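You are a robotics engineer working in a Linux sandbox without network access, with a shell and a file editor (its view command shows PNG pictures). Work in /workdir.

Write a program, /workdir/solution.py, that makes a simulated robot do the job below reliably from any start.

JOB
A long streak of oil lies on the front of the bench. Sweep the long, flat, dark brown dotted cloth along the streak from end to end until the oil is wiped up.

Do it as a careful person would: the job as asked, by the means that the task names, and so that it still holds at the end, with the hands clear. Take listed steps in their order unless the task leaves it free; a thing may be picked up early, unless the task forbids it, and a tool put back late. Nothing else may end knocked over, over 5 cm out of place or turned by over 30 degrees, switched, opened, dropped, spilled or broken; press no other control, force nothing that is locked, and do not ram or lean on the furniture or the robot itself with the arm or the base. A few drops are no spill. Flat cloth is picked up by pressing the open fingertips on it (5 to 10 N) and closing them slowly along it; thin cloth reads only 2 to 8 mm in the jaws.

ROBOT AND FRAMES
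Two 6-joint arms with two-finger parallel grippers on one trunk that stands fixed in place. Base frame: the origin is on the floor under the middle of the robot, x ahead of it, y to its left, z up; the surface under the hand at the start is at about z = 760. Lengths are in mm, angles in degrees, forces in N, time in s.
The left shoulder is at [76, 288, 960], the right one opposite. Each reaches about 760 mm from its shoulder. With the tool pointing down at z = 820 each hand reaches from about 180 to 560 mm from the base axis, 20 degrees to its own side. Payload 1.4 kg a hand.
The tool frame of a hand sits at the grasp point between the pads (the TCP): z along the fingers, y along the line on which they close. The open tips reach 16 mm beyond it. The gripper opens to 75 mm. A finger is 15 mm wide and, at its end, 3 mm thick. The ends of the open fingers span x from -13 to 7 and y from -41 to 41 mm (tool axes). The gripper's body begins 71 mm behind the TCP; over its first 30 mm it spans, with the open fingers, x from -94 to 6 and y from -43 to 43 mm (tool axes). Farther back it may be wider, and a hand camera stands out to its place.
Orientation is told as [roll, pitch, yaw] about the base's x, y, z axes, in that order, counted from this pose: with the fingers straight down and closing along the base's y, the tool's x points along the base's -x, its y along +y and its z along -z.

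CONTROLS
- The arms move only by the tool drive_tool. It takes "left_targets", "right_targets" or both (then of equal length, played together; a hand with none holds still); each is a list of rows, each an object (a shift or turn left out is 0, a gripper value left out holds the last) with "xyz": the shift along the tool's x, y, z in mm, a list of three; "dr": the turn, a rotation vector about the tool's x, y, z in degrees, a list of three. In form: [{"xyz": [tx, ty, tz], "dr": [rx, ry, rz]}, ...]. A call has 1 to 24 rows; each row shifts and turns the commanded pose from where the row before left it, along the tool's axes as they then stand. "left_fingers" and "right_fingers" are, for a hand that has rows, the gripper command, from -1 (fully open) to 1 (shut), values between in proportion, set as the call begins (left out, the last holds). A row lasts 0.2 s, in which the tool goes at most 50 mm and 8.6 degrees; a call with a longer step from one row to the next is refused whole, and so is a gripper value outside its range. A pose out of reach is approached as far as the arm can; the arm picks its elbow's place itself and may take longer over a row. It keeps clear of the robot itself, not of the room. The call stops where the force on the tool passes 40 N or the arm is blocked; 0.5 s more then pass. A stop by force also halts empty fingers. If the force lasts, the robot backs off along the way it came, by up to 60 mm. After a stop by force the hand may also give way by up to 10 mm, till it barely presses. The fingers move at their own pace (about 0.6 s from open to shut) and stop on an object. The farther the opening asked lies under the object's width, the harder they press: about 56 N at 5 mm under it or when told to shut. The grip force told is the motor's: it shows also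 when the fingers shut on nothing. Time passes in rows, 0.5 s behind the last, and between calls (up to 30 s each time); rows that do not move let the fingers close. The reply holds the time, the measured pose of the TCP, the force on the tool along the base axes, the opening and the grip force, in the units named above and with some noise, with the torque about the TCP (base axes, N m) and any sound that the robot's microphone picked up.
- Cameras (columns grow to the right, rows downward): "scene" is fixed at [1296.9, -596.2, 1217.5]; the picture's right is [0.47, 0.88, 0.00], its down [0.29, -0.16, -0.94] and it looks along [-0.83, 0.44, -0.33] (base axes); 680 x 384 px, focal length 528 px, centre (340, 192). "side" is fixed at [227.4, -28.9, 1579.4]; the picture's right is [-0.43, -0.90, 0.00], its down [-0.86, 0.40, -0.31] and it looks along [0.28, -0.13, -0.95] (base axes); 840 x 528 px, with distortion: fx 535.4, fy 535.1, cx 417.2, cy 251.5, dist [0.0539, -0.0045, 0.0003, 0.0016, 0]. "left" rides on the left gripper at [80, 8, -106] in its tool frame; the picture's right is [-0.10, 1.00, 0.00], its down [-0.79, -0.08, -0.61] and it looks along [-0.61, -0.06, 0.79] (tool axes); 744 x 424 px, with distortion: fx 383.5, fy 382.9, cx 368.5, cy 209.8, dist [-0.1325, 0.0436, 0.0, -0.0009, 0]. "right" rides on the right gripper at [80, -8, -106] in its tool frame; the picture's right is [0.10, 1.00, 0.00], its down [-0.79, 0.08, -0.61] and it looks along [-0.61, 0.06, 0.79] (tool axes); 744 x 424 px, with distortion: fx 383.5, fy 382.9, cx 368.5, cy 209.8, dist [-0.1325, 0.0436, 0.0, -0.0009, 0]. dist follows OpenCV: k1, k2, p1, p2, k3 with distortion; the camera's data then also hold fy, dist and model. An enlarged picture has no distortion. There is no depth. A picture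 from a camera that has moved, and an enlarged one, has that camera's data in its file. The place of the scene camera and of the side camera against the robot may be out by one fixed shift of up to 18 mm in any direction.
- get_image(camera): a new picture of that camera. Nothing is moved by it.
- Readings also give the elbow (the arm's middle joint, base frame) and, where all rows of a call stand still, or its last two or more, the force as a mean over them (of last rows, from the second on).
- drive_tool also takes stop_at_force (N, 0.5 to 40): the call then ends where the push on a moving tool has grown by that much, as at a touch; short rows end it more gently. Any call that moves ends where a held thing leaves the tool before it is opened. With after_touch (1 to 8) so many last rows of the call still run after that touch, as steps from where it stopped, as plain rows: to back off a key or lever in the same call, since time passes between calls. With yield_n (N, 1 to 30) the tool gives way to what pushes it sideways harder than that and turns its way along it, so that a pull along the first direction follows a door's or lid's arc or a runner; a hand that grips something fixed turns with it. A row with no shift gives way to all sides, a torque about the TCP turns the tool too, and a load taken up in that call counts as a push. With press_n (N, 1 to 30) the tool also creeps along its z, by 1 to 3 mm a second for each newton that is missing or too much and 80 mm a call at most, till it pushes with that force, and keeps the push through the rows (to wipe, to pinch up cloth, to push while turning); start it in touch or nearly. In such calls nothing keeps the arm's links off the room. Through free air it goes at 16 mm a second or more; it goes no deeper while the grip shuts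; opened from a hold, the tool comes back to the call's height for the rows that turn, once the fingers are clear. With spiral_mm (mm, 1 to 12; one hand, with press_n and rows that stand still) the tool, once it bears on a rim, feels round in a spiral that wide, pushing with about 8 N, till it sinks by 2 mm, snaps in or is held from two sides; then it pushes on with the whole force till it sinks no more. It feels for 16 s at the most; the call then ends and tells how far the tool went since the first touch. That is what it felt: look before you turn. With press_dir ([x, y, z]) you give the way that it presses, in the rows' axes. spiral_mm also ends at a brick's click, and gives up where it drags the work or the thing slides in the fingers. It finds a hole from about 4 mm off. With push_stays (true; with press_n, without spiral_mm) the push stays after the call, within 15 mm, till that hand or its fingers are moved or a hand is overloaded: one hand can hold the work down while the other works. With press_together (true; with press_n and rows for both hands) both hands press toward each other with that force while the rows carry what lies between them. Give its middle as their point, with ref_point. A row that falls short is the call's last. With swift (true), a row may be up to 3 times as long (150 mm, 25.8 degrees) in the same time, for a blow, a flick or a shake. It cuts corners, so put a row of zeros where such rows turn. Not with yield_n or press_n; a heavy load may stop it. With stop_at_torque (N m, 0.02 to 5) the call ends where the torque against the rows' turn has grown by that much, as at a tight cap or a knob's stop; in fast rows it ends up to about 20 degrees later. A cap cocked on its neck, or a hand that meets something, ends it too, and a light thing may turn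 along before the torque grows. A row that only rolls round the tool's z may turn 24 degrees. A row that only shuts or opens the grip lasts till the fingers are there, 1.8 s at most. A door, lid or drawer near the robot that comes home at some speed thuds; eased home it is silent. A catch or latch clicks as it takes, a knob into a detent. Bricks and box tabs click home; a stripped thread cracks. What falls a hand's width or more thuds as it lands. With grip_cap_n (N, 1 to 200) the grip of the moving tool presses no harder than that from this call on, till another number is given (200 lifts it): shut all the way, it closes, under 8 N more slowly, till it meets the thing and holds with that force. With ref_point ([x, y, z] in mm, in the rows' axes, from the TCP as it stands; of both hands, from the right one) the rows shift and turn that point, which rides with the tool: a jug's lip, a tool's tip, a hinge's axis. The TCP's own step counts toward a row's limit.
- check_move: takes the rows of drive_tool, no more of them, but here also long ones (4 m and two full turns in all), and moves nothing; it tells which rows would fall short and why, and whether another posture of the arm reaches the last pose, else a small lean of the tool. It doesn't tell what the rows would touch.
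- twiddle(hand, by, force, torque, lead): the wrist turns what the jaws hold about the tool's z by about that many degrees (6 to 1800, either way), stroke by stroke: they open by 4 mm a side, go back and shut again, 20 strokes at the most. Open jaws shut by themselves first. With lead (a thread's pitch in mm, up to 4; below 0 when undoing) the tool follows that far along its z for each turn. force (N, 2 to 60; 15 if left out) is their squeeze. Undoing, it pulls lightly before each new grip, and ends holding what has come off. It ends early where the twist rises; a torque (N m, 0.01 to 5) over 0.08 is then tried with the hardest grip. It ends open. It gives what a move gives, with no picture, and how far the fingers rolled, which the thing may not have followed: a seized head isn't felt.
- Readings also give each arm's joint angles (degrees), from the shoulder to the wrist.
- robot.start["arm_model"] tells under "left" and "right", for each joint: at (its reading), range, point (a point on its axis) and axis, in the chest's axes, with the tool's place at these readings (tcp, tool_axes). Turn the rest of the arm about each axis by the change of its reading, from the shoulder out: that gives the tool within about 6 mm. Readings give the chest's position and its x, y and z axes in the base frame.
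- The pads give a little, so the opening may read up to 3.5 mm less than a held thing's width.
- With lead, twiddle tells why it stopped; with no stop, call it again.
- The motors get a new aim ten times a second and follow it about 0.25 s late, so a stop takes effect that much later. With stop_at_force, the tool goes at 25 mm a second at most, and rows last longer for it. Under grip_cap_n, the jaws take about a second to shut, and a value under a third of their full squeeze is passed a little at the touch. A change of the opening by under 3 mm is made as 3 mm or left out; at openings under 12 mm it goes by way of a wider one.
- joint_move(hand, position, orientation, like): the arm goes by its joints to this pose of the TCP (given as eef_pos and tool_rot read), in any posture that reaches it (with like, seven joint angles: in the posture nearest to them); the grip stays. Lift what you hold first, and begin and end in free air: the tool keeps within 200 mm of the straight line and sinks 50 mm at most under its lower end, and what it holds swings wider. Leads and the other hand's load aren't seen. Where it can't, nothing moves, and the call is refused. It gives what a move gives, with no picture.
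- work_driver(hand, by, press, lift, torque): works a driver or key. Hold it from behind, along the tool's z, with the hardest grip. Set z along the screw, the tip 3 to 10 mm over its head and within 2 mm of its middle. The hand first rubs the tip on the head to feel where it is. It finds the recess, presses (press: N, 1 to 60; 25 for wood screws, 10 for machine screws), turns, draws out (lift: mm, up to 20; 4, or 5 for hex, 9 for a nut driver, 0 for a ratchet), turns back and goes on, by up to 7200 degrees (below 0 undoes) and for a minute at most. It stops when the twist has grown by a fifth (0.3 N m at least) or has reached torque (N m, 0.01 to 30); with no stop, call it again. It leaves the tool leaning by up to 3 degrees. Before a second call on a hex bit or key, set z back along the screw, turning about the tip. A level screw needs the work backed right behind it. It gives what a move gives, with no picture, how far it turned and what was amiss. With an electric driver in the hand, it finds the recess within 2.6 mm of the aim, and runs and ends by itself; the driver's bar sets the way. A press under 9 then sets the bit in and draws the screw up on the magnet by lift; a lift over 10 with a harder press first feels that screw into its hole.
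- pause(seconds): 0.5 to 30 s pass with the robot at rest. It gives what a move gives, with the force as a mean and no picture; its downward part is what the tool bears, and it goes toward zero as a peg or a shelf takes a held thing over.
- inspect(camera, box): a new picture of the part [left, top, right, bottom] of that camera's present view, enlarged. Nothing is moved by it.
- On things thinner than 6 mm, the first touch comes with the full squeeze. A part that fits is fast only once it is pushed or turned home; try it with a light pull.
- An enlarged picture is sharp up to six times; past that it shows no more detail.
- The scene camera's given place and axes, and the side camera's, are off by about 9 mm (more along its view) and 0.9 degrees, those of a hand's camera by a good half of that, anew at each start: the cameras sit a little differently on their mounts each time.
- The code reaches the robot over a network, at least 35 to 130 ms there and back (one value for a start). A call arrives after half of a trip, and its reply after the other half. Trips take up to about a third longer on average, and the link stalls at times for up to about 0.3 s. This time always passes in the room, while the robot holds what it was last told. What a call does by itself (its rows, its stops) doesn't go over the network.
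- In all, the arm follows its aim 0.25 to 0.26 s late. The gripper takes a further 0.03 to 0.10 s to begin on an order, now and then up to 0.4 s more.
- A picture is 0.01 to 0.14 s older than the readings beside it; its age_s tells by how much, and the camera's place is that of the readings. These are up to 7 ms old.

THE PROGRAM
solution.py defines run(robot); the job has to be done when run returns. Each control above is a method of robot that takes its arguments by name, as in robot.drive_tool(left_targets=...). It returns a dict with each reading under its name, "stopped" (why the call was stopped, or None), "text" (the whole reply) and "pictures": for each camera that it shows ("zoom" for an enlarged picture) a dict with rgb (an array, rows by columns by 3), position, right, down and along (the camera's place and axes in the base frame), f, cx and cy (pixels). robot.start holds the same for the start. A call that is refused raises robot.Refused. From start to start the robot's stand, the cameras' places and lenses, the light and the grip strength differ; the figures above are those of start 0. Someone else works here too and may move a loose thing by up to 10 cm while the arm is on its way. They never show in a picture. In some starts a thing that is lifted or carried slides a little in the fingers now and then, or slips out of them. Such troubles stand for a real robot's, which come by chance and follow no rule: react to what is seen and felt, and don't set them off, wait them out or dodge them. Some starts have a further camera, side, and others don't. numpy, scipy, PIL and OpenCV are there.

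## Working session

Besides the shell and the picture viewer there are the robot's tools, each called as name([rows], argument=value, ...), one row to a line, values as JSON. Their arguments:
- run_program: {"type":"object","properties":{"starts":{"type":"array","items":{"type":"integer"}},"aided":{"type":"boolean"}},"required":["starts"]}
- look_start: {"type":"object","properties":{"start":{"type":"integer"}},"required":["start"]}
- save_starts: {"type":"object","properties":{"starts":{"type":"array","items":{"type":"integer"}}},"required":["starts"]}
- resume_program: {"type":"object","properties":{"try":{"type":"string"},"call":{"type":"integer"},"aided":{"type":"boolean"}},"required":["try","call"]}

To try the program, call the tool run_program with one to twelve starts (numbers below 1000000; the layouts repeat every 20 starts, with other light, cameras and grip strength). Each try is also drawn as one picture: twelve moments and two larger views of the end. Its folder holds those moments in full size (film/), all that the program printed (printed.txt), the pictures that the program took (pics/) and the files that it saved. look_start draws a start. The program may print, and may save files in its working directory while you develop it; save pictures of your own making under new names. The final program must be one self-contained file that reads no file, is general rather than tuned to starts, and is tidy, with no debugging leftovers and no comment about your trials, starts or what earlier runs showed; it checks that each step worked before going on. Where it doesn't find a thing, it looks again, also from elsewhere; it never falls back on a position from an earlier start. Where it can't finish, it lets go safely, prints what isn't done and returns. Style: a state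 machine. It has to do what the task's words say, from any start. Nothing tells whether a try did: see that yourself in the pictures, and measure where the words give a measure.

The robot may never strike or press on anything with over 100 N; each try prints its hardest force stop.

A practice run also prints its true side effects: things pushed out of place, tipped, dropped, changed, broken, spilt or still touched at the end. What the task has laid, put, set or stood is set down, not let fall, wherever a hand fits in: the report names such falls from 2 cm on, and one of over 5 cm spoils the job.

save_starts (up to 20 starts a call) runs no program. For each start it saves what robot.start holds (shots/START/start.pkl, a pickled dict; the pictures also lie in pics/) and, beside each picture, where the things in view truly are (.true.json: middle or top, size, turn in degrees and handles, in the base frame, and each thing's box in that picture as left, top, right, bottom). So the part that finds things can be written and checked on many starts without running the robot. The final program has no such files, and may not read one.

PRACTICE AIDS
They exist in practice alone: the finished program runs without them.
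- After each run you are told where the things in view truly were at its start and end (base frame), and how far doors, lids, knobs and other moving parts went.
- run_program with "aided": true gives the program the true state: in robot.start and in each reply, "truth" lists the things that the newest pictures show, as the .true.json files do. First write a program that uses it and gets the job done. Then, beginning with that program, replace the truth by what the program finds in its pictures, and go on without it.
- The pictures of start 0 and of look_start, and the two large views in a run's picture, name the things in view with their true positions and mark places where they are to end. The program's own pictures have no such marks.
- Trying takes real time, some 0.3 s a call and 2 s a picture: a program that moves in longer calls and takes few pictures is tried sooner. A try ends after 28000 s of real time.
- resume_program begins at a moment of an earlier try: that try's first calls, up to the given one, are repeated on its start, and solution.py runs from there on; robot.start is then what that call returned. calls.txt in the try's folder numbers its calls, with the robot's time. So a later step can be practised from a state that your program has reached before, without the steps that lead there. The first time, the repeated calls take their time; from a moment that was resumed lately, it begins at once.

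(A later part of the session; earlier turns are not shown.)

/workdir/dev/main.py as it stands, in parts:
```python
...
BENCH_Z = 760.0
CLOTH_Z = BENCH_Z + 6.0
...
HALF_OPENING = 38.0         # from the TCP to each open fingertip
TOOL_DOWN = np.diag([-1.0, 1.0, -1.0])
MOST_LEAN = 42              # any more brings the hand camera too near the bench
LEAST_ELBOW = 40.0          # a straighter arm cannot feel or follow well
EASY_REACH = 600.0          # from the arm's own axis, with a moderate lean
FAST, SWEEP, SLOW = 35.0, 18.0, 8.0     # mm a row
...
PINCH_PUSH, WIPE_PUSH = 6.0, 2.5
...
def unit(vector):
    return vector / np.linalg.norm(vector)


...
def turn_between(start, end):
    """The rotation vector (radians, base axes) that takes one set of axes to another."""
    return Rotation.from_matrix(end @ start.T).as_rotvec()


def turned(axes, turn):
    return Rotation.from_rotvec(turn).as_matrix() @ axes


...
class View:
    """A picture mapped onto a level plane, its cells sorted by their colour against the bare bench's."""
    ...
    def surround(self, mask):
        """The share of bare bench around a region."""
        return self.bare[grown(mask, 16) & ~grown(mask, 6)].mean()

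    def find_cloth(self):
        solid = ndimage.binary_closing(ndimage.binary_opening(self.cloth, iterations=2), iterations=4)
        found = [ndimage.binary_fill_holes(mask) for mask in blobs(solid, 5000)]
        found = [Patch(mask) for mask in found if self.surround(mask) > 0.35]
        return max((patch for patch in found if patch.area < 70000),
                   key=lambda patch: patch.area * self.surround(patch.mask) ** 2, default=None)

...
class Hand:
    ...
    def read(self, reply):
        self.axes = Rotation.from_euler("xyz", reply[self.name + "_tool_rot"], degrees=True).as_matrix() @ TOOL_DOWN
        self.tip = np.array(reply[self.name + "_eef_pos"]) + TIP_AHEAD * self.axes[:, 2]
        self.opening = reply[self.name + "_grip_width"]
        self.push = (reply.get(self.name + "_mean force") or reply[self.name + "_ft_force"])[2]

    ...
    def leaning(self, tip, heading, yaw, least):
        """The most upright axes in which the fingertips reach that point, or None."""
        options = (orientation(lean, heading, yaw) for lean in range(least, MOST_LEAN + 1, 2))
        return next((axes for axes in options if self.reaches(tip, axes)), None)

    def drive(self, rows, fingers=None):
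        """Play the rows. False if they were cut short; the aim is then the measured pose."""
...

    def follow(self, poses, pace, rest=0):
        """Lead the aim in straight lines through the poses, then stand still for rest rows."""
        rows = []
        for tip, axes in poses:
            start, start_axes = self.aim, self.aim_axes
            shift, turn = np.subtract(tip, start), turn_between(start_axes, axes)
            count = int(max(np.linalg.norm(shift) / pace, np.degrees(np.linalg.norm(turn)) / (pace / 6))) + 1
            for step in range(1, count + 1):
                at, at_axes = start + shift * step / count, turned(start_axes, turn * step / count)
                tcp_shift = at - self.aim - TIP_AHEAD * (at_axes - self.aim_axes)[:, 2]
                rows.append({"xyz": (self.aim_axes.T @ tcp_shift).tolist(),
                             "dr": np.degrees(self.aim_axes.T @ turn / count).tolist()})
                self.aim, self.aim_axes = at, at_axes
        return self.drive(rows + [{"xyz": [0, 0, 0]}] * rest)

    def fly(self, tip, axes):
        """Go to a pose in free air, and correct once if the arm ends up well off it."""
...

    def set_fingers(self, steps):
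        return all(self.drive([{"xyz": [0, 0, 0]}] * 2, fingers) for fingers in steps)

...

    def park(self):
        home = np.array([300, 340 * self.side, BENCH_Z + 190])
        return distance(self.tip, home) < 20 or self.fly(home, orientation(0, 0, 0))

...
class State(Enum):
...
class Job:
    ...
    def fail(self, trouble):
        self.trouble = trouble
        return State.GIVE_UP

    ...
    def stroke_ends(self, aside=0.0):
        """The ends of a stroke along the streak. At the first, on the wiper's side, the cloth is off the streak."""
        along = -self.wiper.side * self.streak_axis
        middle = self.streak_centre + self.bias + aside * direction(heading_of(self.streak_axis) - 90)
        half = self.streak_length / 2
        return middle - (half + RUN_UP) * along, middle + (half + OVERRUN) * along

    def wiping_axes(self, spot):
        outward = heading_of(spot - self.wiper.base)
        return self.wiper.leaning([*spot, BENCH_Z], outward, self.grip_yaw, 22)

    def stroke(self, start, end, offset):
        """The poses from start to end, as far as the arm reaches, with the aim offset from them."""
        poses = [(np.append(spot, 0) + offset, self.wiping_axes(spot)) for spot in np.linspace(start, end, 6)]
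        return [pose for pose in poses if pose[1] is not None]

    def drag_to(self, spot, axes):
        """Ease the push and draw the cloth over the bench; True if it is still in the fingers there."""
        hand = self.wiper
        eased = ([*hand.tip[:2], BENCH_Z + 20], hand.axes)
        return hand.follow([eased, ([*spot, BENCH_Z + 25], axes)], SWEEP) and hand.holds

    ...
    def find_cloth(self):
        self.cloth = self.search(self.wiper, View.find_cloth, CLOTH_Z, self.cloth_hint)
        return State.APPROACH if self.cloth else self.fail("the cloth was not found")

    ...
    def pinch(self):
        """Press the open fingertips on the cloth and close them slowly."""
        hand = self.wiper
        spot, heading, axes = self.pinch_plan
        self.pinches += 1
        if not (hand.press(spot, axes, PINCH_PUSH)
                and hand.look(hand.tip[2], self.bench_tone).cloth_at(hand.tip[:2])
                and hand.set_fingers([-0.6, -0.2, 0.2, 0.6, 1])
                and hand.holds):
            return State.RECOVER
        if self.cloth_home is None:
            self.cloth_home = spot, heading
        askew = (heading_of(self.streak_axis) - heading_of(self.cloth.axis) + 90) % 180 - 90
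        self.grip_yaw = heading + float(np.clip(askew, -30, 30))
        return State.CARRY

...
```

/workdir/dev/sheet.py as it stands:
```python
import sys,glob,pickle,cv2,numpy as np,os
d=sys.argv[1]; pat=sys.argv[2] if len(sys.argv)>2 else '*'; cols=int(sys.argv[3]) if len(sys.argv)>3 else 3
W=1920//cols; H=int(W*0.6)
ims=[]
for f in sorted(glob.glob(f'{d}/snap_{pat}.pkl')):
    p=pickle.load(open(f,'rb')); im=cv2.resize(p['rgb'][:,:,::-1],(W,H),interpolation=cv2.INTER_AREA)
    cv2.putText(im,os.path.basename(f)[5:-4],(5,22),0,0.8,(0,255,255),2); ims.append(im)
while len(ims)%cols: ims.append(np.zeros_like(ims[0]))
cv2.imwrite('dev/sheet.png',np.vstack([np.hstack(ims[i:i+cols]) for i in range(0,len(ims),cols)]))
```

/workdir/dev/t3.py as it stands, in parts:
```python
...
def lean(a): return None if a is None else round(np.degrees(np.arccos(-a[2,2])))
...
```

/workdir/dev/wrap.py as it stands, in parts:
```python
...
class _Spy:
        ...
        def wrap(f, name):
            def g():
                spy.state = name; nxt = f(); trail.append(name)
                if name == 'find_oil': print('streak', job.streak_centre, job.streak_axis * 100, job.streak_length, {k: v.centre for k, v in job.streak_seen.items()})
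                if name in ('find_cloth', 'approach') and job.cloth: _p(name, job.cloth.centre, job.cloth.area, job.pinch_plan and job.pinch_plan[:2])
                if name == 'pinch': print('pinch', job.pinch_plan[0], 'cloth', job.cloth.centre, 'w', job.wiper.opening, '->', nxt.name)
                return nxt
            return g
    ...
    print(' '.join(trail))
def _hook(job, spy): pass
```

View /workdir/dev/sheet.png

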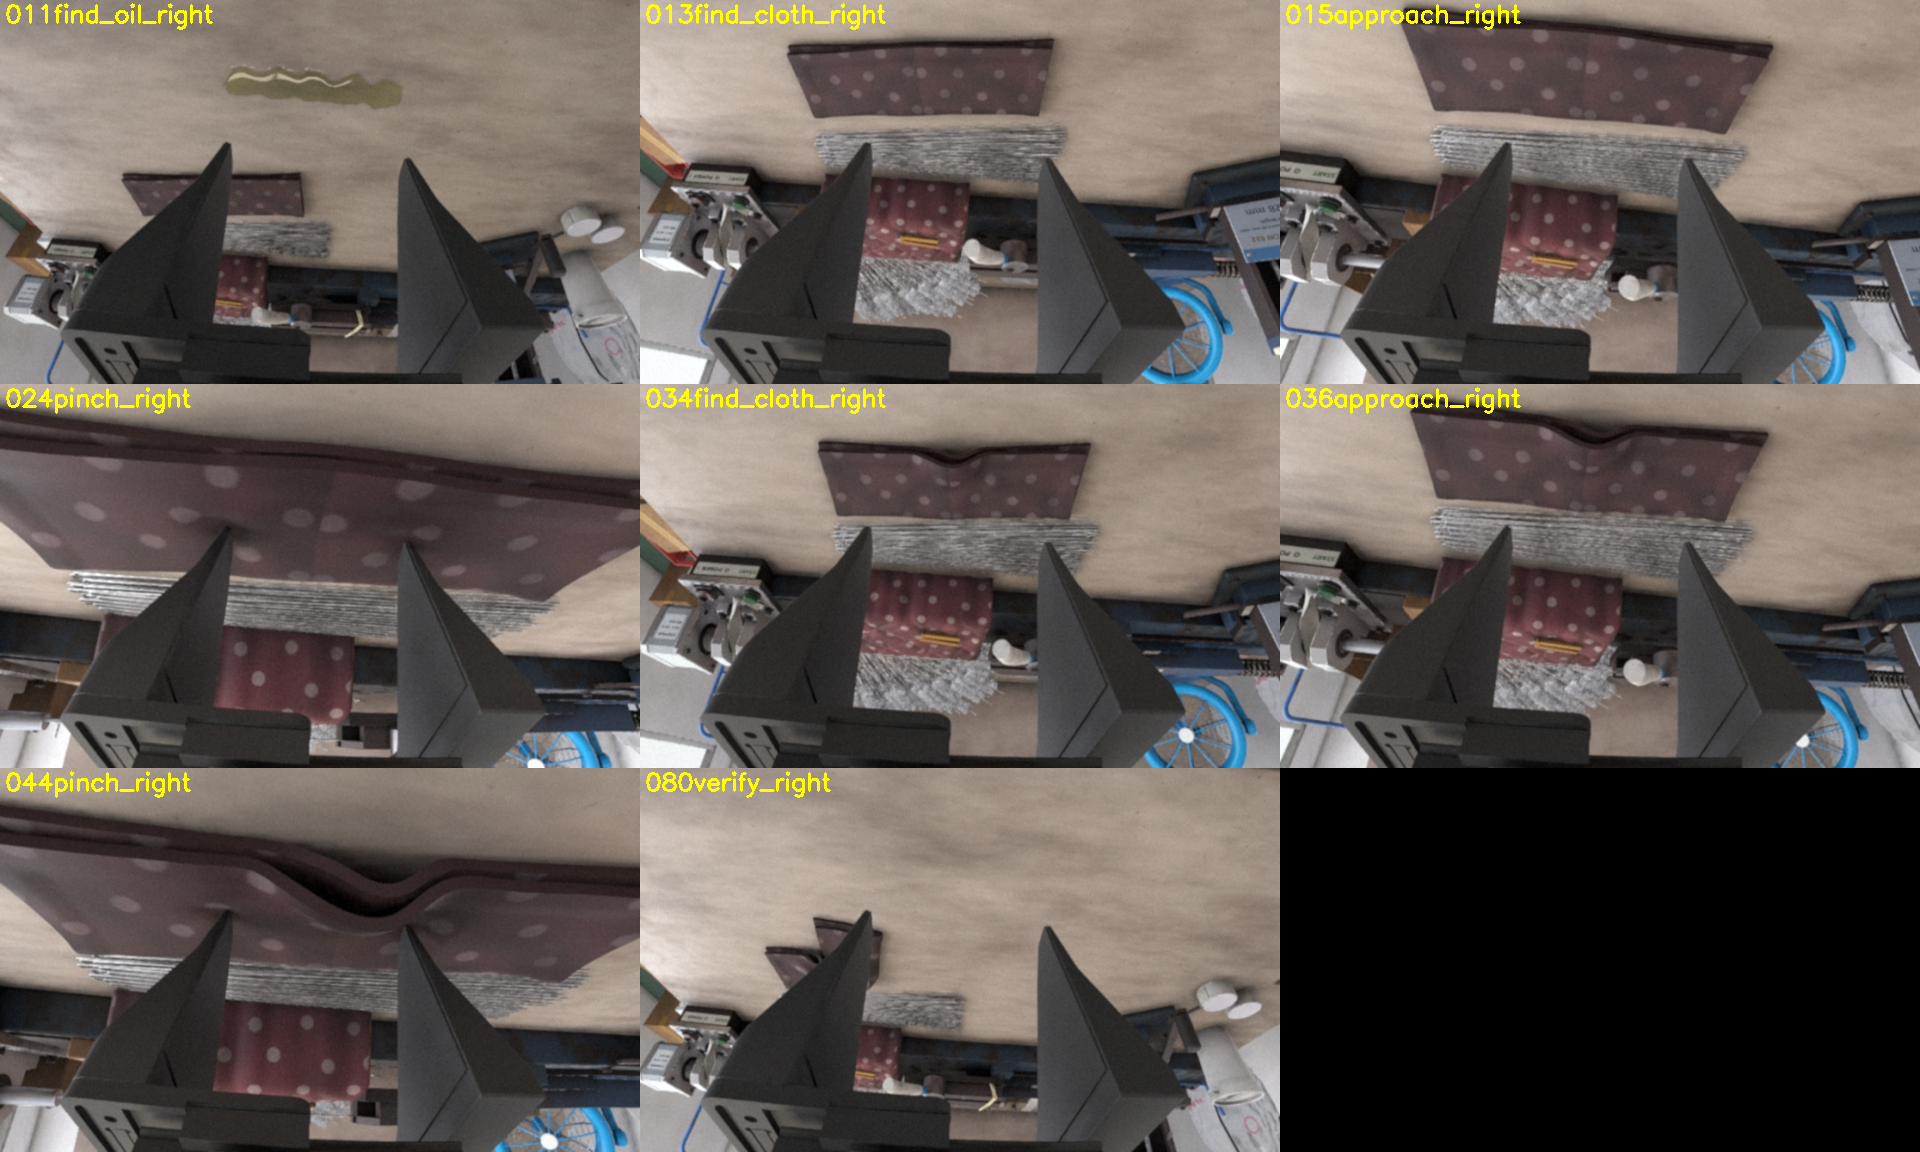

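```bash
cd /workdir && python3 - <<'E'
s=open('dev/main.py').read()
s=s.replace('''    def follow(self, poses, pace, rest=0):
''','''    def follow(self, poses, pace, rest=0, fingers=None):
''')
s=s.replace('''        return self.drive(rows + [{"xyz": [0, 0, 0]}] * rest)
''','''        return self.drive(rows + [STILL] * rest, fingers)
''')
s=s.replace('''TOOL_DOWN = np.diag([-1.0, 1.0, -1.0])
''','''TOOL_DOWN = np.diag([-1.0, 1.0, -1.0])
STILL = {"xyz": [0, 0, 0]}
''')
old=s[s.index("    def set_fingers(self, steps):"):s.index("    def park(self):")]
new='''    def steady(self, spot, axes, sink=0.0, fingers=None):
        """Sink the aim by that much, and correct it for what the wrist has given in place and lean."""
        aim = self.aim + [*np.clip(0.5 * (spot - self.tip[:2]), -6, 6), -sink]
        aim_axes = turned(self.aim_axes, 0.5 * turn_between(self.axes, axes))
        return self.follow([(aim, aim_axes)], SLOW, rest=3, fingers=fingers)

    def press(self, spot, axes, push):
        """Lower the fingertips onto the spot till they push that hard."""
        if not self.follow([([*spot, BENCH_Z + 45], axes), ([*spot, BENCH_Z + 22], axes)], SLOW, rest=3):
            return False
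        friction = self.push
        while self.aim[2] > BENCH_Z - 60 and self.steady(spot, axes, sink=7):
            if self.push - friction >= push and self.tip[2] < BENCH_Z + 25:
                return True
        return False

    def gather(self, spot, axes):
        """Close the pressing fingertips step by step; True if they then hold a fold of cloth."""
        for fingers in (-0.6, -0.2, 0.2, 0.6, 1):
            self.steady(spot, axes, fingers=fingers)
        return self.holds

    def let_go(self):
        """Open the fingers where they are, which spreads the pinched fold, and rise clear of the cloth."""
        for fingers in (0.3, -0.3, -1) if self.holds else (-1,):
            self.drive([STILL] * 2, fingers)
        if self.tip[2] < BENCH_Z + 90:
            back = 40 * unit(self.base - self.tip[:2])
            self.follow([([*self.tip[:2], BENCH_Z + 30], self.axes),
                         ([*(self.tip[:2] + back), BENCH_Z + 110], self.axes)], SWEEP)

'''
s=s.replace(old,new)
s=s.replace('''                and hand.set_fingers([-0.6, -0.2, 0.2, 0.6, 1])
                and hand.holds):''','''                and hand.gather(spot, axes)):''')
open('dev/main.py','w').write(s)

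w=open('dev/wrap.py').read()
w=w[:w.index("def _hook(job, spy)")]+'''
def _hook(job, spy):
    import os, re
    print('cwd', os.getcwd())
    mode = _MODES.get(round(spy.start['left_eef_pos'][0] + spy.start['right_eef_pos'][1], 1))
    print('MODE', mode)
    if not mode: return
    def once(name, before=None, instead=None, after=None):
        f = getattr(job, name); done = []
        def g():
            if done: return f()
            done.append(1)
            if before: before()
            nxt = instead() if instead else f()
            if after: after()
            return nxt
        setattr(job, name, g)
    if 'noside' in mode: job.fixed_cameras = ['scene']
    if 'nofixed' in mode: job.fixed_cameras = []
    if 'slip' in mode:
        def slip():
            spy.state = 'HOOK'; h = job.wiper; start, end = job.stroke_ends(); axes = job.wiping_axes(start)
            h.press(start, axes, WIPE_PUSH); off = h.aim - np.append(start, 0)
            h.follow(job.stroke(start, start + mode['slip'] * (end - start), off), SWEEP)
            h.follow([([*h.tip[:2], BENCH_Z + mode.get('h', 40)], h.axes)], SWEEP)
            h.drive([STILL] * 2, -0.2); h.follow([(h.tip + [0, 0, 60], h.axes)], SWEEP); h.drive([STILL] * 3, 1)
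            print('empty grip reads', h.opening)
            return State.RECOVER
        once('sweep', instead=slip)
    if 'move' in mode:
        def move():
            spy.state = 'HOOK'; h = job.wiper; t0, a0 = h.aim, h.aim_axes
            spot, heading, axes = job.pinch_plan
            h.press(spot, axes, PINCH_PUSH); h.gather(spot, axes)
            to = spot + mode['move'][:2]; hd = heading + mode['move'][2]; ax = h.leaning([*to, BENCH_Z + 15], hd, hd, 20)
            job.drag_to(to, ax); h.press(to, ax, 5); h.let_go(); h.fly(t0, a0)
        once('pinch', before=move)
    if 'bias' in mode:
        def bias(): job.streak_centre = job.streak_centre + mode['bias']
        once('find_oil', after=bias)
    if 'left' in mode:
        def swap(): job.wiper, job.watcher = job.watcher, job.wiper
        once('survey', after=swap)
    if 'giveup' in mode:
        once('check', instead=lambda: job.fail('test'))
    if 'blind' in mode:
        once('check', instead=lambda: State.PUT_BACK)
'''
open('dev/wrap.py','w').write(w)
E
cat > dev/build.py <<'E'
import sys,pickle
modes=eval(sys.argv[1]) if len(sys.argv)>1 else {}
M={}
for n,m in modes.items():
    s=pickle.load(open(f'shots/{n}/start.pkl','rb'))
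    M[round(s['left_eef_pos'][0]+s['right_eef_pos'][1],1)]=m
open('solution.py','w').write(open('dev/main.py').read()+open('dev/wrap.py').read()+f'\n_MODES = {M!r}\n')
print(M)
E
python3 dev/build.py "{20:{'slip':0.6,'noside':1},21:{'slip':0.9,'h':120},22:{'move':[-80,40,15]},23:{'move':[-10,-95,0],'nofixed':1},24:{'bias':[55,0]},25:{'left':1}}"; python3 -c "import ast;ast.parse(open('solution.py').read())"
```

```text
{76.4: {'slip': 0.6, 'noside': 1}, 56.1: {'slip': 0.9, 'h': 120}, 177.0: {'move': [-80, 40, 15]}, 170.0: {'move': [-10, -95, 0], 'nofixed': 1}, 49.2: {'bias': [55, 0]}, 138.4: {'left': 1}}
```

run_program(starts=[20,21,22,23,24,25], aided=true)

```text
start 20: the program ran to its end; ended at 170 s after 98 calls; force stops 0; side effects: none; picture: runs/007_start20/film.png
truly, at the start (base frame, mm): dotted arm cloth middle [660.0, -142.0, 766.0], its own corners [[597.0, -9.0, 763.0], [625.0, -281.0, 763.0], [630.0, -282.0, 769.0], [603.0, -11.0, 769.0]], 53% lying open; bench drawer middle [458.0, 80.0, 669.0], slid to 0.0 (shut 0.0, open 250.0)
truly, at the end (base frame, mm): dotted arm cloth middle [643.0, -139.0, 776.0], its own corners [[573.0, -170.0, 763.0], [570.0, -171.0, 770.0], [578.0, -173.0, 785.0], [598.0, -122.0, 769.0]], 33% lying open; bristle hank middle [650.0, 472.0, 774.0], turned -20.0 degrees; paper band middle [650.0, 472.0, 774.0], turned -20.0 degrees; bench drawer middle [458.0, 80.0, 669.0], slid to 0.0 (shut 0.0, open 250.0); black feeder lever middle [722.0, 414.0, 831.0], turned to -0.0 degrees (shut 0.0, open 8.0)
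truly, parts that move: bench drawer slides from 0 (shut) to 250 (open) mm: 0 at the start, 0 to 0 on the way, 0 at the end; black feeder lever turns from 0 (shut) to 8 (open) degrees: -0 at the start, -0 to -0 on the way, -0 at the end
cwd /workdir/runs/007_start20
MODE {'slip': 0.6, 'noside': 1}
streak [457.5  -6.4] [  3. 100.] 202.33051869617384 {'left': array([469.3,  -0.1]), 'right': array([446.7,  -6.4])}
pinch [ 642. -150.] cloth [ 647.7 -148.2] w 8.5 -> CARRY
empty grip reads 0.0
pinch [454. -68.] cloth [454.4 -68.9] w 11.5 -> CARRY
Done: the oil is wiped up and the cloth lies on the bench.
survey find_oil find_cloth approach pinch carry recover find_cloth approach pinch carry sweep sweep check put_back verify

start 21: the program ran to its end; ended at 161 s after 89 calls; force stops 0; side effects: none; picture: runs/007_start21/film.png
truly, at the start (base frame, mm): dotted arm cloth middle [610.0, -142.0, 766.0], its own corners [[547.0, -9.0, 763.0], [575.0, -281.0, 763.0], [580.0, -282.0, 769.0], [553.0, -11.0, 769.0]], 53% lying open; bench drawer middle [408.0, 80.0, 669.0], slid to 0.0 (shut 0.0, open 250.0); hairpin wire middle [689.0, -128.0, 760.0], turned -81.0 degrees; hairpin wire middle [690.0, -121.0, 762.0], turned -83.0 degrees; hairpin wire middle [694.0, -120.0, 763.0], turned -81.0 degrees; hairpin wire middle [696.0, -116.0, 764.0], turned -84.0 degrees; hairpin wire middle [702.0, -131.0, 767.0], turned -82.0 degrees; hairpin wire middle [701.0, -121.0, 765.0], turned -82.0 degrees; hairpin wire middle [704.0, -126.0, 766.0], turned -85.0 degrees; hairpin wire middle [700.0, -117.0, 760.0], turned -82.0 degrees; hairpin wire middle [703.0, -112.0, 762.0], turned -85.0 degrees; hairpin wire middle [710.0, -131.0, 764.0], turned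 -85.0 degrees; hairpin wire middle [706.0, -118.0, 763.0], turned -82.0 degrees; hairpin wire middle [709.0, -114.0, 769.0], turned -85.0 degrees; hairpin wire middle [713.0, -119.0, 767.0], turned -83.0 degrees; hairpin wire middle [714.0, -125.0, 765.0], turned -83.0 degrees
truly, at the end (base frame, mm): dotted arm cloth middle [606.0, -164.0, 778.0], its own corners [[531.0, -174.0, 765.0], [555.0, -208.0, 764.0], [555.0, -216.0, 769.0], [540.0, -168.0, 772.0]], 23% lying open; bristle hank middle [600.0, 472.0, 774.0], turned -20.0 degrees; paper band middle [600.0, 472.0, 774.0], turned -20.0 degrees; black feeder lever middle [672.0, 414.0, 831.0], turned to -0.0 degrees (shut 0.0, open 8.0); bench drawer middle [408.0, 80.0, 669.0], slid to 0.0 (shut 0.0, open 250.0); bristle hank middle [618.0, 535.0, 774.0], turned -90.0 degrees; paper band middle [618.0, 535.0, 774.0], turned -90.0 degrees; blue rod lock knob middle [719.0, 414.0, 996.0], turned to -0.0 degrees (shut 0.0, open 120.0)
truly, parts that move: bench drawer slides from 0 (shut) to 250 (open) mm: 0 at the start, 0 to 0 on the way, 0 at the end; black feeder lever turns from 0 (shut) to 8 (open) degrees: -0 at the start, -0 to -0 on the way, -0 at the end; blue rod lock knob turns from 0 (shut) to 120 (open) degrees: -0 at the start, -0 to -0 on the way, -0 at the end
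cwd /workdir/runs/007_start21
MODE {'slip': 0.9, 'h': 120}
streak [411.9  12.2] [  1.1 100. ] 205.09313705275798 {'left': array([410.6,  -9. ]), 'right': array([413.3,   6.4])}
pinch [ 620. -144.] cloth [ 619.3 -143.5] w 8.8 -> CARRY
empty grip reads 0.0
pinch [432. 104.] cloth [448.6 106.4] w 14.3 -> CARRY
Done: the oil is wiped up and the cloth lies on the bench.
survey find_oil find_cloth approach pinch carry recover find_cloth approach pinch carry sweep sweep check put_back verify

start 22: the program ran to its end; ended at 192 s after 113 calls; force stops 0; side effects: none; picture: runs/007_start22/film.png
truly, at the start (base frame, mm): dotted arm cloth middle [660.0, -92.0, 766.0], its own corners [[597.0, 41.0, 763.0], [625.0, -231.0, 763.0], [630.0, -232.0, 769.0], [603.0, 39.0, 769.0]], 53% lying open; bench drawer middle [458.0, 130.0, 669.0], slid to 0.0 (shut 0.0, open 250.0)
truly, at the end (base frame, mm): dotted arm cloth middle [581.0, -83.0, 772.0], its own corners [[505.0, -118.0, 763.0], [550.0, -177.0, 763.0], [554.0, -178.0, 769.0], [499.0, -11.0, 763.0]], 41% lying open; bench drawer middle [458.0, 130.0, 669.0], slid to 0.0 (shut 0.0, open 250.0); bristle hank middle [650.0, 522.0, 774.0], turned -20.0 degrees; paper band middle [650.0, 522.0, 774.0], turned -20.0 degrees
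truly, parts that move: bench drawer slides from 0 (shut) to 250 (open) mm: 0 at the start, 0 to 0 on the way, 0 at the end
cwd /workdir/runs/007_start22
MODE {'move': [-80, 40, 15]}
streak [469.8  40.7] [  1.1 100. ] 204.71800900568542 {'left': array([460.6,  38.4]), 'right': array([475.4,  49.9])}
pinch [ 656. -118.] cloth [ 670.  -100.1] w 0.0 -> RECOVER
pinch [600. -64.] cloth [600.5 -64.1] w 9.0 -> CARRY
Done: the oil is wiped up and the cloth lies on the bench.
survey find_oil find_cloth approach pinch recover find_cloth approach pinch carry sweep sweep check put_back verify

start 23: the program ran to its end; ended at 175 s after 91 calls; force stops 0; side effects: none; picture: runs/007_start23/film.png
truly, at the start (base frame, mm): dotted arm cloth middle [610.0, -92.0, 766.0], its own corners [[547.0, 41.0, 763.0], [575.0, -231.0, 763.0], [580.0, -232.0, 769.0], [553.0, 39.0, 769.0]], 53% lying open; bench drawer middle [408.0, 130.0, 669.0], slid to 0.0 (shut 0.0, open 250.0); hairpin wire middle [689.0, -78.0, 760.0], turned -81.0 degrees; hairpin wire middle [690.0, -71.0, 762.0], turned -83.0 degrees; hairpin wire middle [694.0, -70.0, 763.0], turned -81.0 degrees; hairpin wire middle [696.0, -66.0, 764.0], turned -84.0 degrees; hairpin wire middle [702.0, -81.0, 767.0], turned -82.0 degrees; hairpin wire middle [703.0, -62.0, 762.0], turned -85.0 degrees; hairpin wire middle [701.0, -71.0, 765.0], turned -82.0 degrees; hairpin wire middle [704.0, -76.0, 766.0], turned -85.0 degrees; hairpin wire middle [700.0, -67.0, 760.0], turned -82.0 degrees; hairpin wire middle [709.0, -64.0, 769.0], turned -85.0 degrees; hairpin wire middle [706.0, -68.0, 763.0], turned -82.0 degrees; hairpin wire middle [710.0, -81.0, 764.0], turned -85.0 degrees; hairpin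 wire middle [713.0, -69.0, 767.0], turned -83.0 degrees; hairpin wire middle [714.0, -75.0, 765.0], turned -83.0 degrees
truly, at the end (base frame, mm): dotted arm cloth middle [591.0, -146.0, 771.0], its own corners [[561.0, -31.0, 764.0], [558.0, -264.0, 763.0], [563.0, -266.0, 769.0], [565.0, -45.0, 774.0]], 42% lying open; bench drawer middle [408.0, 130.0, 669.0], slid to 0.0 (shut 0.0, open 250.0); bristle hank middle [600.0, 522.0, 774.0], turned -20.0 degrees; paper band middle [600.0, 522.0, 774.0], turned -20.0 degrees; black feeder lever middle [672.0, 464.0, 831.0], turned to -0.0 degrees (shut 0.0, open 8.0); bristle hank middle [618.0, 585.0, 774.0], turned -90.0 degrees; paper band middle [618.0, 585.0, 774.0], turned -90.0 degrees
truly, parts that move: bench drawer slides from 0 (shut) to 250 (open) mm: 0 at the start, 0 to 0 on the way, 0 at the end; black feeder lever turns from 0 (shut) to 8 (open) degrees: -0 at the start, -0 to -0 on the way, -0 at the end; blue rod lock knob turns from 0 (shut) to 120 (open) degrees: -0 at the start, -0 to -0 on the way, -0 at the end
cwd /workdir/runs/007_start23
MODE {'move': [-10, -95, 0], 'nofixed': 1}
streak [403.1  53.8] [  0. 100.] 202.83928798568544 {'left': array([401.8,  47.5]), 'right': array([404.5,  60.2])}
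pinch [612. -84.] cloth [612.8 -84.4] w 10.1 -> CARRY
Done: the oil is wiped up and the cloth lies on the bench.
survey find_oil find_cloth approach pinch carry sweep sweep check put_back verify

start 24: the program ran to its end; ended at 180 s after 92 calls; force stops 0; side effects: none; picture: runs/007_start24/film.png
truly, at the start (base frame, mm): dotted arm cloth middle [660.0, -142.0, 766.0], its own corners [[597.0, -9.0, 763.0], [625.0, -281.0, 763.0], [630.0, -282.0, 769.0], [603.0, -11.0, 769.0]], 53% lying open; bench drawer middle [458.0, 80.0, 669.0], slid to 0.0 (shut 0.0, open 250.0)
truly, at the end (base frame, mm): dotted arm cloth middle [632.0, -147.0, 771.0], its own corners [[554.0, -146.0, 763.0], [576.0, -231.0, 763.0], [581.0, -233.0, 769.0], [572.0, -145.0, 787.0]], 38% lying open; bristle hank middle [650.0, 472.0, 774.0], turned -20.0 degrees; paper band middle [650.0, 472.0, 774.0], turned -20.0 degrees; bench drawer middle [458.0, 80.0, 669.0], slid to 0.0 (shut 0.0, open 250.0); black feeder lever middle [722.0, 414.0, 831.0], turned to -0.0 degrees (shut 0.0, open 8.0)
truly, parts that move: bench drawer slides from 0 (shut) to 250 (open) mm: 0 at the start, 0 to 0 on the way, 0 at the end; black feeder lever turns from 0 (shut) to 8 (open) degrees: -0 at the start, -0 to -0 on the way, -0 at the end
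cwd /workdir/runs/007_start24
MODE {'bias': [55, 0]}
streak [451.8  -2.4] [  1.1 100. ] 202.4152738830341 {'left': array([462.2, -28.8]), 'right': array([451.7,  27.6])}
pinch [ 646. -140.] cloth [ 664.6 -128.9] w 8.3 -> CARRY
Done: the oil is wiped up and the cloth lies on the bench.
survey find_oil find_cloth approach pinch carry sweep sweep check sweep check sweep check put_back verify

start 25: the program ran to its end; ended at 179 s after 131 calls; force stops 0; side effects: none; picture: runs/007_start25/film.png
truly, at the start (base frame, mm): dotted arm cloth middle [610.0, -142.0, 766.0], its own corners [[547.0, -9.0, 763.0], [575.0, -281.0, 763.0], [580.0, -282.0, 769.0], [553.0, -11.0, 769.0]], 53% lying open; bench drawer middle [408.0, 80.0, 669.0], slid to 0.0 (shut 0.0, open 250.0); black feeder lever middle [672.0, 414.0, 831.0], turned to -0.0 degrees (shut 0.0, open 8.0); bristle hank middle [600.0, 472.0, 774.0], turned -20.0 degrees; paper band middle [600.0, 472.0, 774.0], turned -20.0 degrees; hairpin wire middle [690.0, -121.0, 762.0], turned -83.0 degrees; hairpin wire middle [696.0, -116.0, 764.0], turned -84.0 degrees; hairpin wire middle [694.0, -120.0, 763.0], turned -81.0 degrees; hairpin wire middle [703.0, -112.0, 762.0], turned -85.0 degrees; hairpin wire middle [689.0, -128.0, 760.0], turned -81.0 degrees; hairpin wire middle [700.0, -117.0, 760.0], turned -82.0 degrees
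truly, at the end (base frame, mm): dotted arm cloth middle [610.0, -142.0, 766.0], its own corners [[547.0, -9.0, 763.0], [575.0, -281.0, 763.0], [580.0, -282.0, 769.0], [553.0, -11.0, 769.0]], 53% lying open; bristle hank middle [600.0, 472.0, 774.0], turned -20.0 degrees; paper band middle [600.0, 472.0, 774.0], turned -20.0 degrees; black feeder lever middle [672.0, 414.0, 831.0], turned to -0.0 degrees (shut 0.0, open 8.0); bristle hank middle [618.0, 535.0, 774.0], turned -90.0 degrees; paper band middle [618.0, 535.0, 774.0], turned -90.0 degrees; bench drawer middle [408.0, 80.0, 669.0], slid to 0.0 (shut 0.0, open 250.0)
truly, parts that move: bench drawer slides from 0 (shut) to 250 (open) mm: 0 at the start, 0 to 0 on the way, 0 at the end; black feeder lever turns from 0 (shut) to 8 (open) degrees: -0 at the start, -0 to -0 on the way, -0 at the end; blue rod lock knob turns from 0 (shut) to 120 (open) degrees: -0 at the start, -0 to -0 on the way, -0 at the end
cwd /workdir/runs/007_start25
MODE {'left': 1}
streak [414.1  10.8] [  1.2 100. ] 202.6173417263367 {'right': array([419.1,  24.2]), 'left': array([397. ,  13.4])}
Not done: the oil is not known to be wiped up, because the cloth could not be got into the fingers and kept there.
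survey find_oil find_cloth approach find_cloth approach find_cloth approach find_cloth approach find_cloth approach find_cloth approach find_cloth approach find_cloth approach find_cloth approach find_cloth approach find_cloth approach find_cloth approach find_cloth approach find_cloth approach find_cloth approach find_cloth approach find_cloth approach give_up
```

```bash
cd /workdir && sed -n '10,26p' runs/007_start25/log.txt | cut -c1-230; echo; grep -n -A9 "image right" runs/007_start22/log.txt | sed -n '24,44p' | cut -c1-250; python3 dev/sheet.py runs/007_start22 '*_right' 3
```

```text
 10   13.0 find_oil   l n=11 aim=[307.6  16.1 971.9][  0. -14.  -0.] tip=[307.2  16.7 974.1] rot=[-0.4, -13.9, -0.1] camh=313 F=[-1.0, 1.3, -0.1] w=75.0 g=0 el=77.5 TRUE [610.0, -142.0, 766.0] top 771.0 open 0.53
 11 image left TRUE [610.0, -142.0, 766.0] top 771.0 open 0.53
 12   15.9 find_cloth l n=11 aim=[300. 340. 950.][-0.  0. -0.] tip=[296.4 340.1 948. ] rot=[0.3, -0.1, 0.1] camh=310 F=[-1.1, -1.2, -0.6] w=75.0 g=0 el=105.7 TRUE [610.0, -142.0, 766.0] top 771.0 open 0.53
 13 image side TRUE [610.0, -142.0, 766.0] top 771.0 open 0.53
 14 image scene TRUE [610.0, -142.0, 766.0] top 771.0 open 0.53
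 15   20.2 find_cloth l n=15 aim=[ 421.8 -118.3  920.7][  0. -36.  -0.] tip=[ 422.  -117.5  925.4] rot=[-0.7, -35.9, 0.3] camh=217 F=[-6.6, 10.0, -2.0] w=75.0 g=0 el=39.7 TRUE [610.0, -142.0, 766.0] top 771.0 open 0.53
 16 image left TRUE [610.0, -142.0, 766.0] top 771.0 open 0.53
find_cloth [ 587.4 -132. ] 21192.0 None
 17   21.8 approach   l n= 4 aim=[ 481.5 -113.3  871.8][ -0.  -36.  -14.3] tip=[ 481.3 -113.1  874.9] rot=[-0.4, -36.3, -13.8] camh=166 F=[0.2, 0.3, 1.1] w=75.0 g=0 el=47.9 TRUE [610.0, -142.0, 766.0] top 771.0 open 0.53
 18 image left TRUE [610.0, -142.0, 766.0] top 771.0 open 0.53
approach [ 587.4 -132. ] 21192.0 None
 19   25.8 find_cloth l n=16 aim=[300. 340. 950.][0. 0. 0.] tip=[298.7 341.4 947.6] rot=[0.0, 0.6, -0.1] camh=310 F=[-1.3, -0.8, -2.5] w=75.0 g=0 el=104.7 TRUE [610.0, -142.0, 766.0] top 771.0 open 0.53
 20 image side TRUE [610.0, -142.0, 766.0] top 771.0 open 0.53
 21 image scene TRUE [610.0, -142.0, 766.0] top 771.0 open 0.53
 22   29.8 find_cloth l n=15 aim=[ 421.9 -118.4  920.7][  0. -36.  -0.] tip=[ 422.7 -116.5  924.8] rot=[-0.7, -35.8, 0.3] camh=217 F=[0.5, 1.4, 1.0] w=75.0 g=0 el=40.4 TRUE [610.0, -142.0, 766.0] top 771.0 open 0.53
 23 image left TRUE [610.0, -142.0, 766.0] top 771.0 open 0.53
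find_cloth [ 588.  -133.4] 21216.0 None

60- 58   90.6 recover    r n= 8 aim=[ 619.  -112.3  870. ][  3.3 -35.2   8.5] tip=[ 620.  -111.5  863.8] rot=[3.2, -35.1, 8.7] camh=158 F=[10.6, 3.4, 0.3] w=74.5 g=0 el=57.3 TRUE [587.0, -57.0, 767.0] top 790.0 open 0.49
61- 59   92.3 find_cloth r n= 5 aim=[ 522.  -119.3  959.8][  0. -22.  -0.] tip=[ 522.8 -120.9  955.5] rot=[-0.3, -21.2, 0.3] camh=281 F=[0.8, -0.3, -0.1] w=74.5 g=0 el=45.6 TRUE [587.0, -57.0, 767.0] top 790.0 open 0.49
62: 60 image right TRUE [587.0, -57.0, 767.0] top 790.0 open 0.49
63- 61   93.7 find_cloth r n= 4 aim=[470.2 -53.2 969.1][  0. -18.  -0.] tip=[471.3 -54.5 973.8] rot=[0.3, -18.5, 0.1] camh=305 F=[-4.3, -4.0, -2.4] w=74.5 g=0 el=39.0 TRUE [587.0, -57.0, 767.0] top 790.0 open 0.49
64: 62 image right TRUE [587.0, -57.0, 767.0] top 790.0 open 0.49
65-find_cloth [598.9 -63.7] 25932.0 (array([ 656., -118.]), 8.865633721895932)
66- 63   95.3 approach   r n= 4 aim=[516.4 -67.  891.3][ -0. -24.   8.] tip=[515.9 -68.4 890. ] rot=[-0.7, -23.7, 7.9] camh=210 F=[3.2, 2.9, 0.7] w=74.5 g=0 el=62.5 TRUE [587.0, -57.0, 767.0] top 790.0 open 0.49
67: 64 image right TRUE [587.0, -57.0, 767.0] top 790.0 open 0.49
68-approach [600.5 -64.1] 27104.0 (array([600., -64.]), 8.216927226259813)
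69- 65  100.4 pinch      r n=22 aim=[600. -64. 782.][ -0.  -26.    8.2] tip=[602.  -63.9 790.7] rot=[-0.1, -26.7, 8.0] camh=104 F=[-1.18, -0.01, 1.65] w=74.5 g=0 el=38.2 TRUE [587.0, -57.0, 767.0] top 790.0 open 0.49
70- 66  101.8 pinch      r n= 4 aim=[599. -64. 775.][  0.1 -25.7   8.3] tip=[601.  -64.3 781.4] rot=[-0.2, -26.3, 8.3] camh=96 F=[-1.15, 0.1, 1.66] w=74.5 g=0 el=38.8 TRUE [587.0, -57.0, 767.0] top 790.0 open 0.49
71- 67  103.1 pinch      r n= 4 aim=[598.5 -63.9 768. ][  0.2 -25.5   8.3] tip=[600.4 -64.6 773. ] rot=[-0.3, -25.9, 8.4] camh=89 F=[-6.83, -2.78, 1.35] w=74.5 g=0 el=38.9 TRUE [586.0, -57.0, 767.0] top 790.0 open 0.49
72- 68  104.5 pinch      r n= 4 aim=[598.3 -63.6 761. ][  0.3 -25.6   8.2] tip=[601.7 -63.9 770. ] rot=[-0.1, -26.2, 8.3] camh=85 F=[-0.25, 0.7, 2.88] w=74.5 g=0 el=39.4 TRUE [587.0, -57.0, 767.0] top 789.0 open 0.49
73- 69  105.9 pinch      r n= 4 aim=[597.4 -63.6 754. ][  0.3 -25.4   8.2] tip=[602.9 -63.4 769.2] rot=[-0.1, -26.7, 8.2] camh=83 F=[5.48, 3.38, 4.75] w=74.5 g=0 el=40.0 TRUE [588.0, -56.0, 767.0] top 789.0 open 0.49
74- 70  107.4 pinch      r n= 4 aim=[596.  -63.9 747. ][  0.4 -25.1   8.2] tip=[604. -63. 769.] rot=[0.1, -27.0, 8.2] camh=82 F=[2.79, 1.83, 5.44] w=74.5 g=0 el=40.5 TRUE [589.0, -56.0, 767.0] top 788.0 open 0.49
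75- 71  108.8 pinch      r n= 4 aim=[594.  -64.4 740. ][  0.3 -24.6   8.2] tip=[605.2 -62.8 768.6] rot=[0.2, -27.3, 8.1] camh=81 F=[-6.28, -2.07, 6.64] w=74.5 g=0 el=40.7 TRUE [590.0, -56.0, 767.0] top 788.0 open 0.49
76- 72  110.2 pinch      r n= 4 aim=[591.4 -65.  733. ][  0.3 -23.9   8.2] tip=[605.7 -62.5 768.1] rot=[0.2, -27.5, 8.1] camh=80 F=[2.16, 1.85, 8.78] w=74.5 g=0 el=41.1 TRUE [590.0, -56.0, 767.0] top 788.0 open 0.49
77: 73 image right TRUE [590.0, -56.0, 767.0] top 788.0 open 0.49
78- 74  111.6 pinch      r n= 4 aim=[588.5 -65.8 733. ][  0.2 -23.2   8.3] tip=[607.4 -62.6 768. ] rot=[0.3, -27.7, 8.0] camh=79 F=[-1.73, -0.58, 6.97] w=59.7 g=0 el=40.6 TRUE [593.0, -57.0, 768.0] top 793.0 open 0.47
79- 75  113.0 pinch      r n= 4 aim=[584.9 -66.5 733. ][  0.  -22.3   8.4] tip=[607.6 -62.7 767.8] rot=[0.3, -27.6, 7.9] camh=79 F=[-5.44, -2.44, 6.62] w=44.9 g=0 el=40.1 TRUE [595.0, -58.0, 769.0] top 796.0 open 0.45
80- 76  114.3 pinch      r n= 4 aim=[581.  -67.1 733. ][ -0.1 -21.5   8.5] tip=[606.8 -61.  767.6] rot=[0.7, -27.7, 7.8] camh=79 F=[-1.84, -1.06, 6.42] w=30.2 g=0 el=40.6 TRUE [595.0, -57.0, 770.0] top 799.0 open 0.42
```

View /workdir/dev/sheet.png

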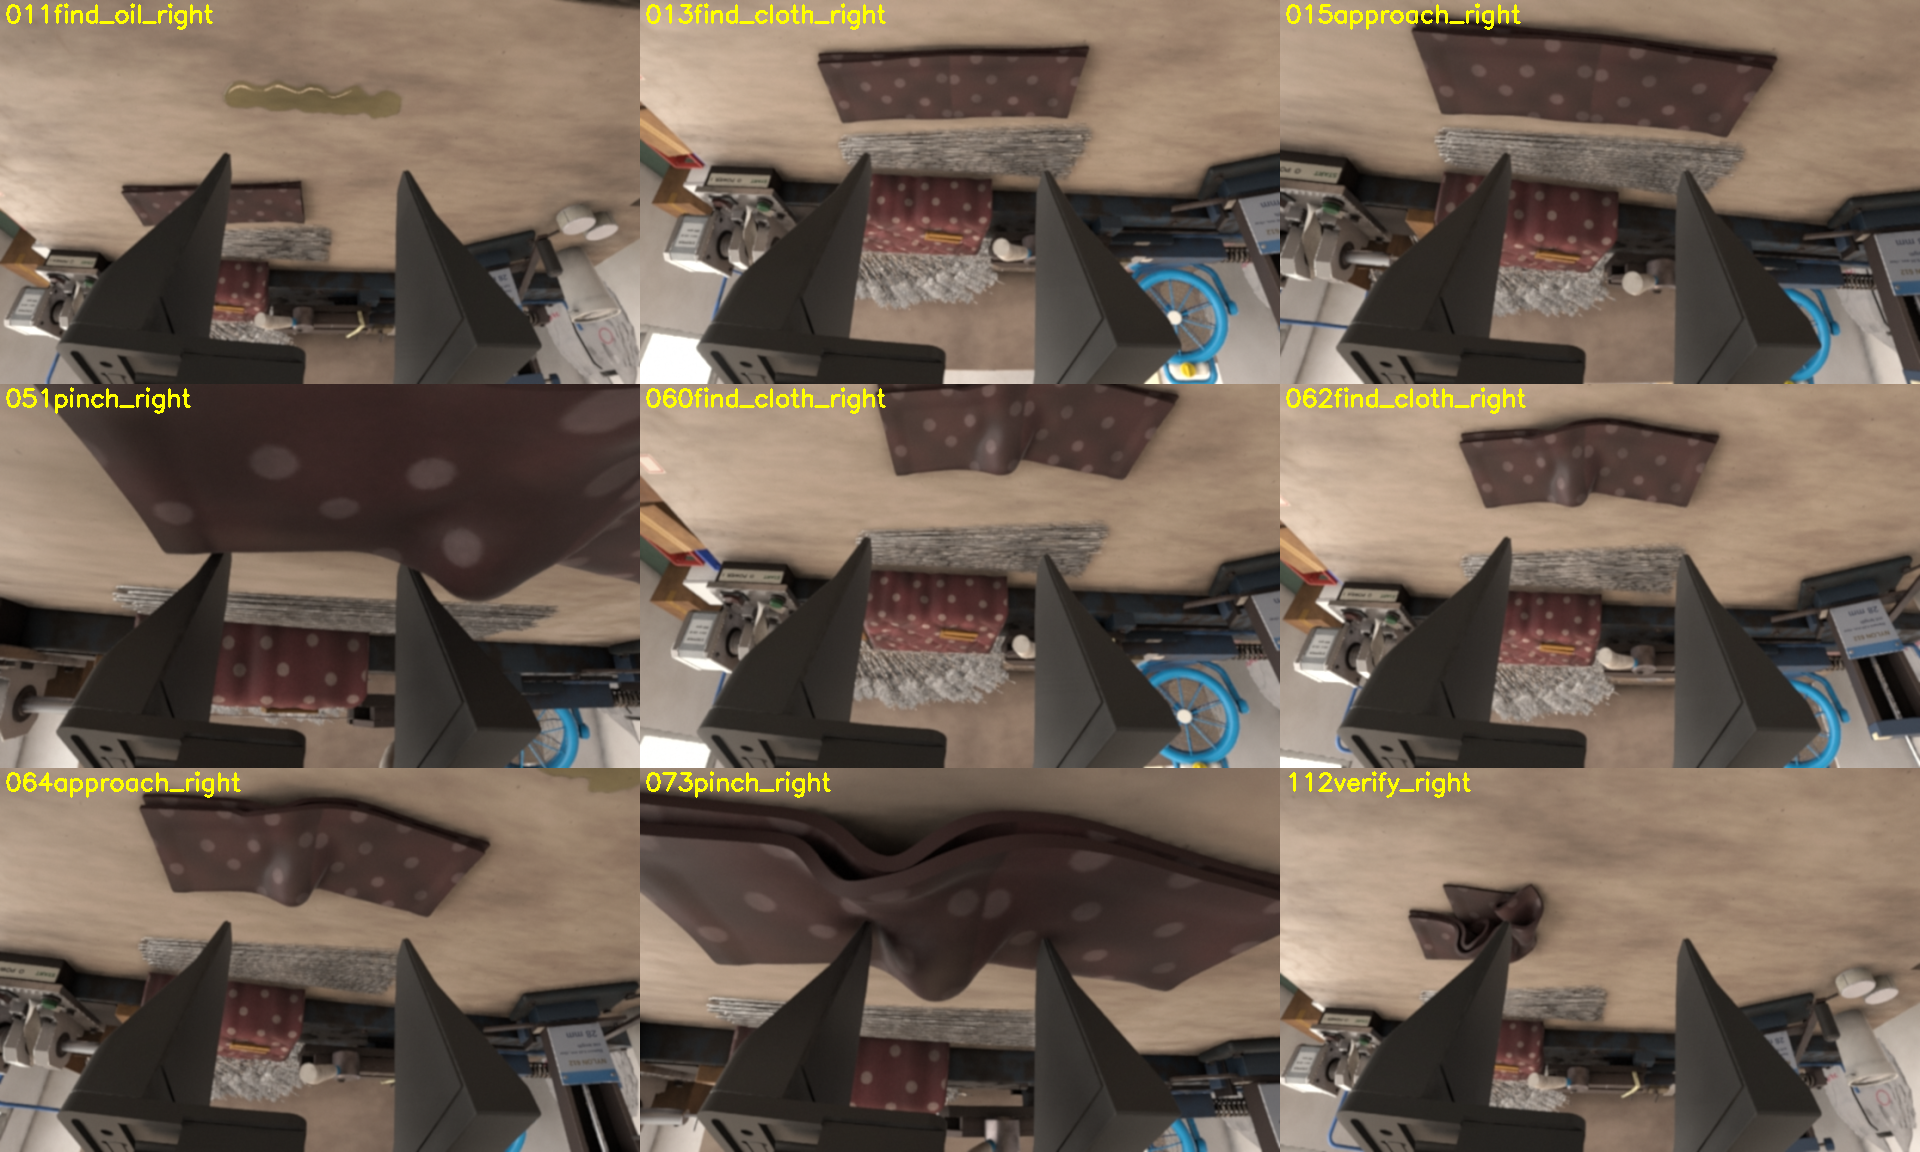

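```bash
cd /workdir && python3 - <<'E'
import sys,pickle; sys.path.insert(0,'dev')
from main import *
import glob
ims=[]
for f in ['016find_cloth_left','018approach_left']:
    p=pickle.load(open(f'runs/007_start25/snap_{f}.pkl','rb'))
    v=View(p,CLOTH_Z); c=v.find_cloth(); print(f, c and (c.centre,c.area,v.surround(c.mask)), v.bench_tone)
    m=np.zeros(v.cloth.shape+(3,),np.uint8); m[v.bare]=(120,120,120); m[v.cloth]=(0,0,255); m[v.oil]=(0,255,255)
    ims.append(np.hstack([p['rgb'][:,:,::-1],cv2.resize(m,(744,424),interpolation=0)]))
cv2.imwrite('dev/sheet.png',np.vstack(ims))
E
```

```text
016find_cloth_left (array([ 587.36655342, -132.04341261]), 21192.0, np.float64(0.921683537559936)) [ 4.785532    0.1645608  -0.12001896]
018approach_left (array([ 589.90759378, -194.61756633]), 8744.0, np.float64(0.4931506849315068)) [ 4.8975167   0.12661934 -0.08606243]
```

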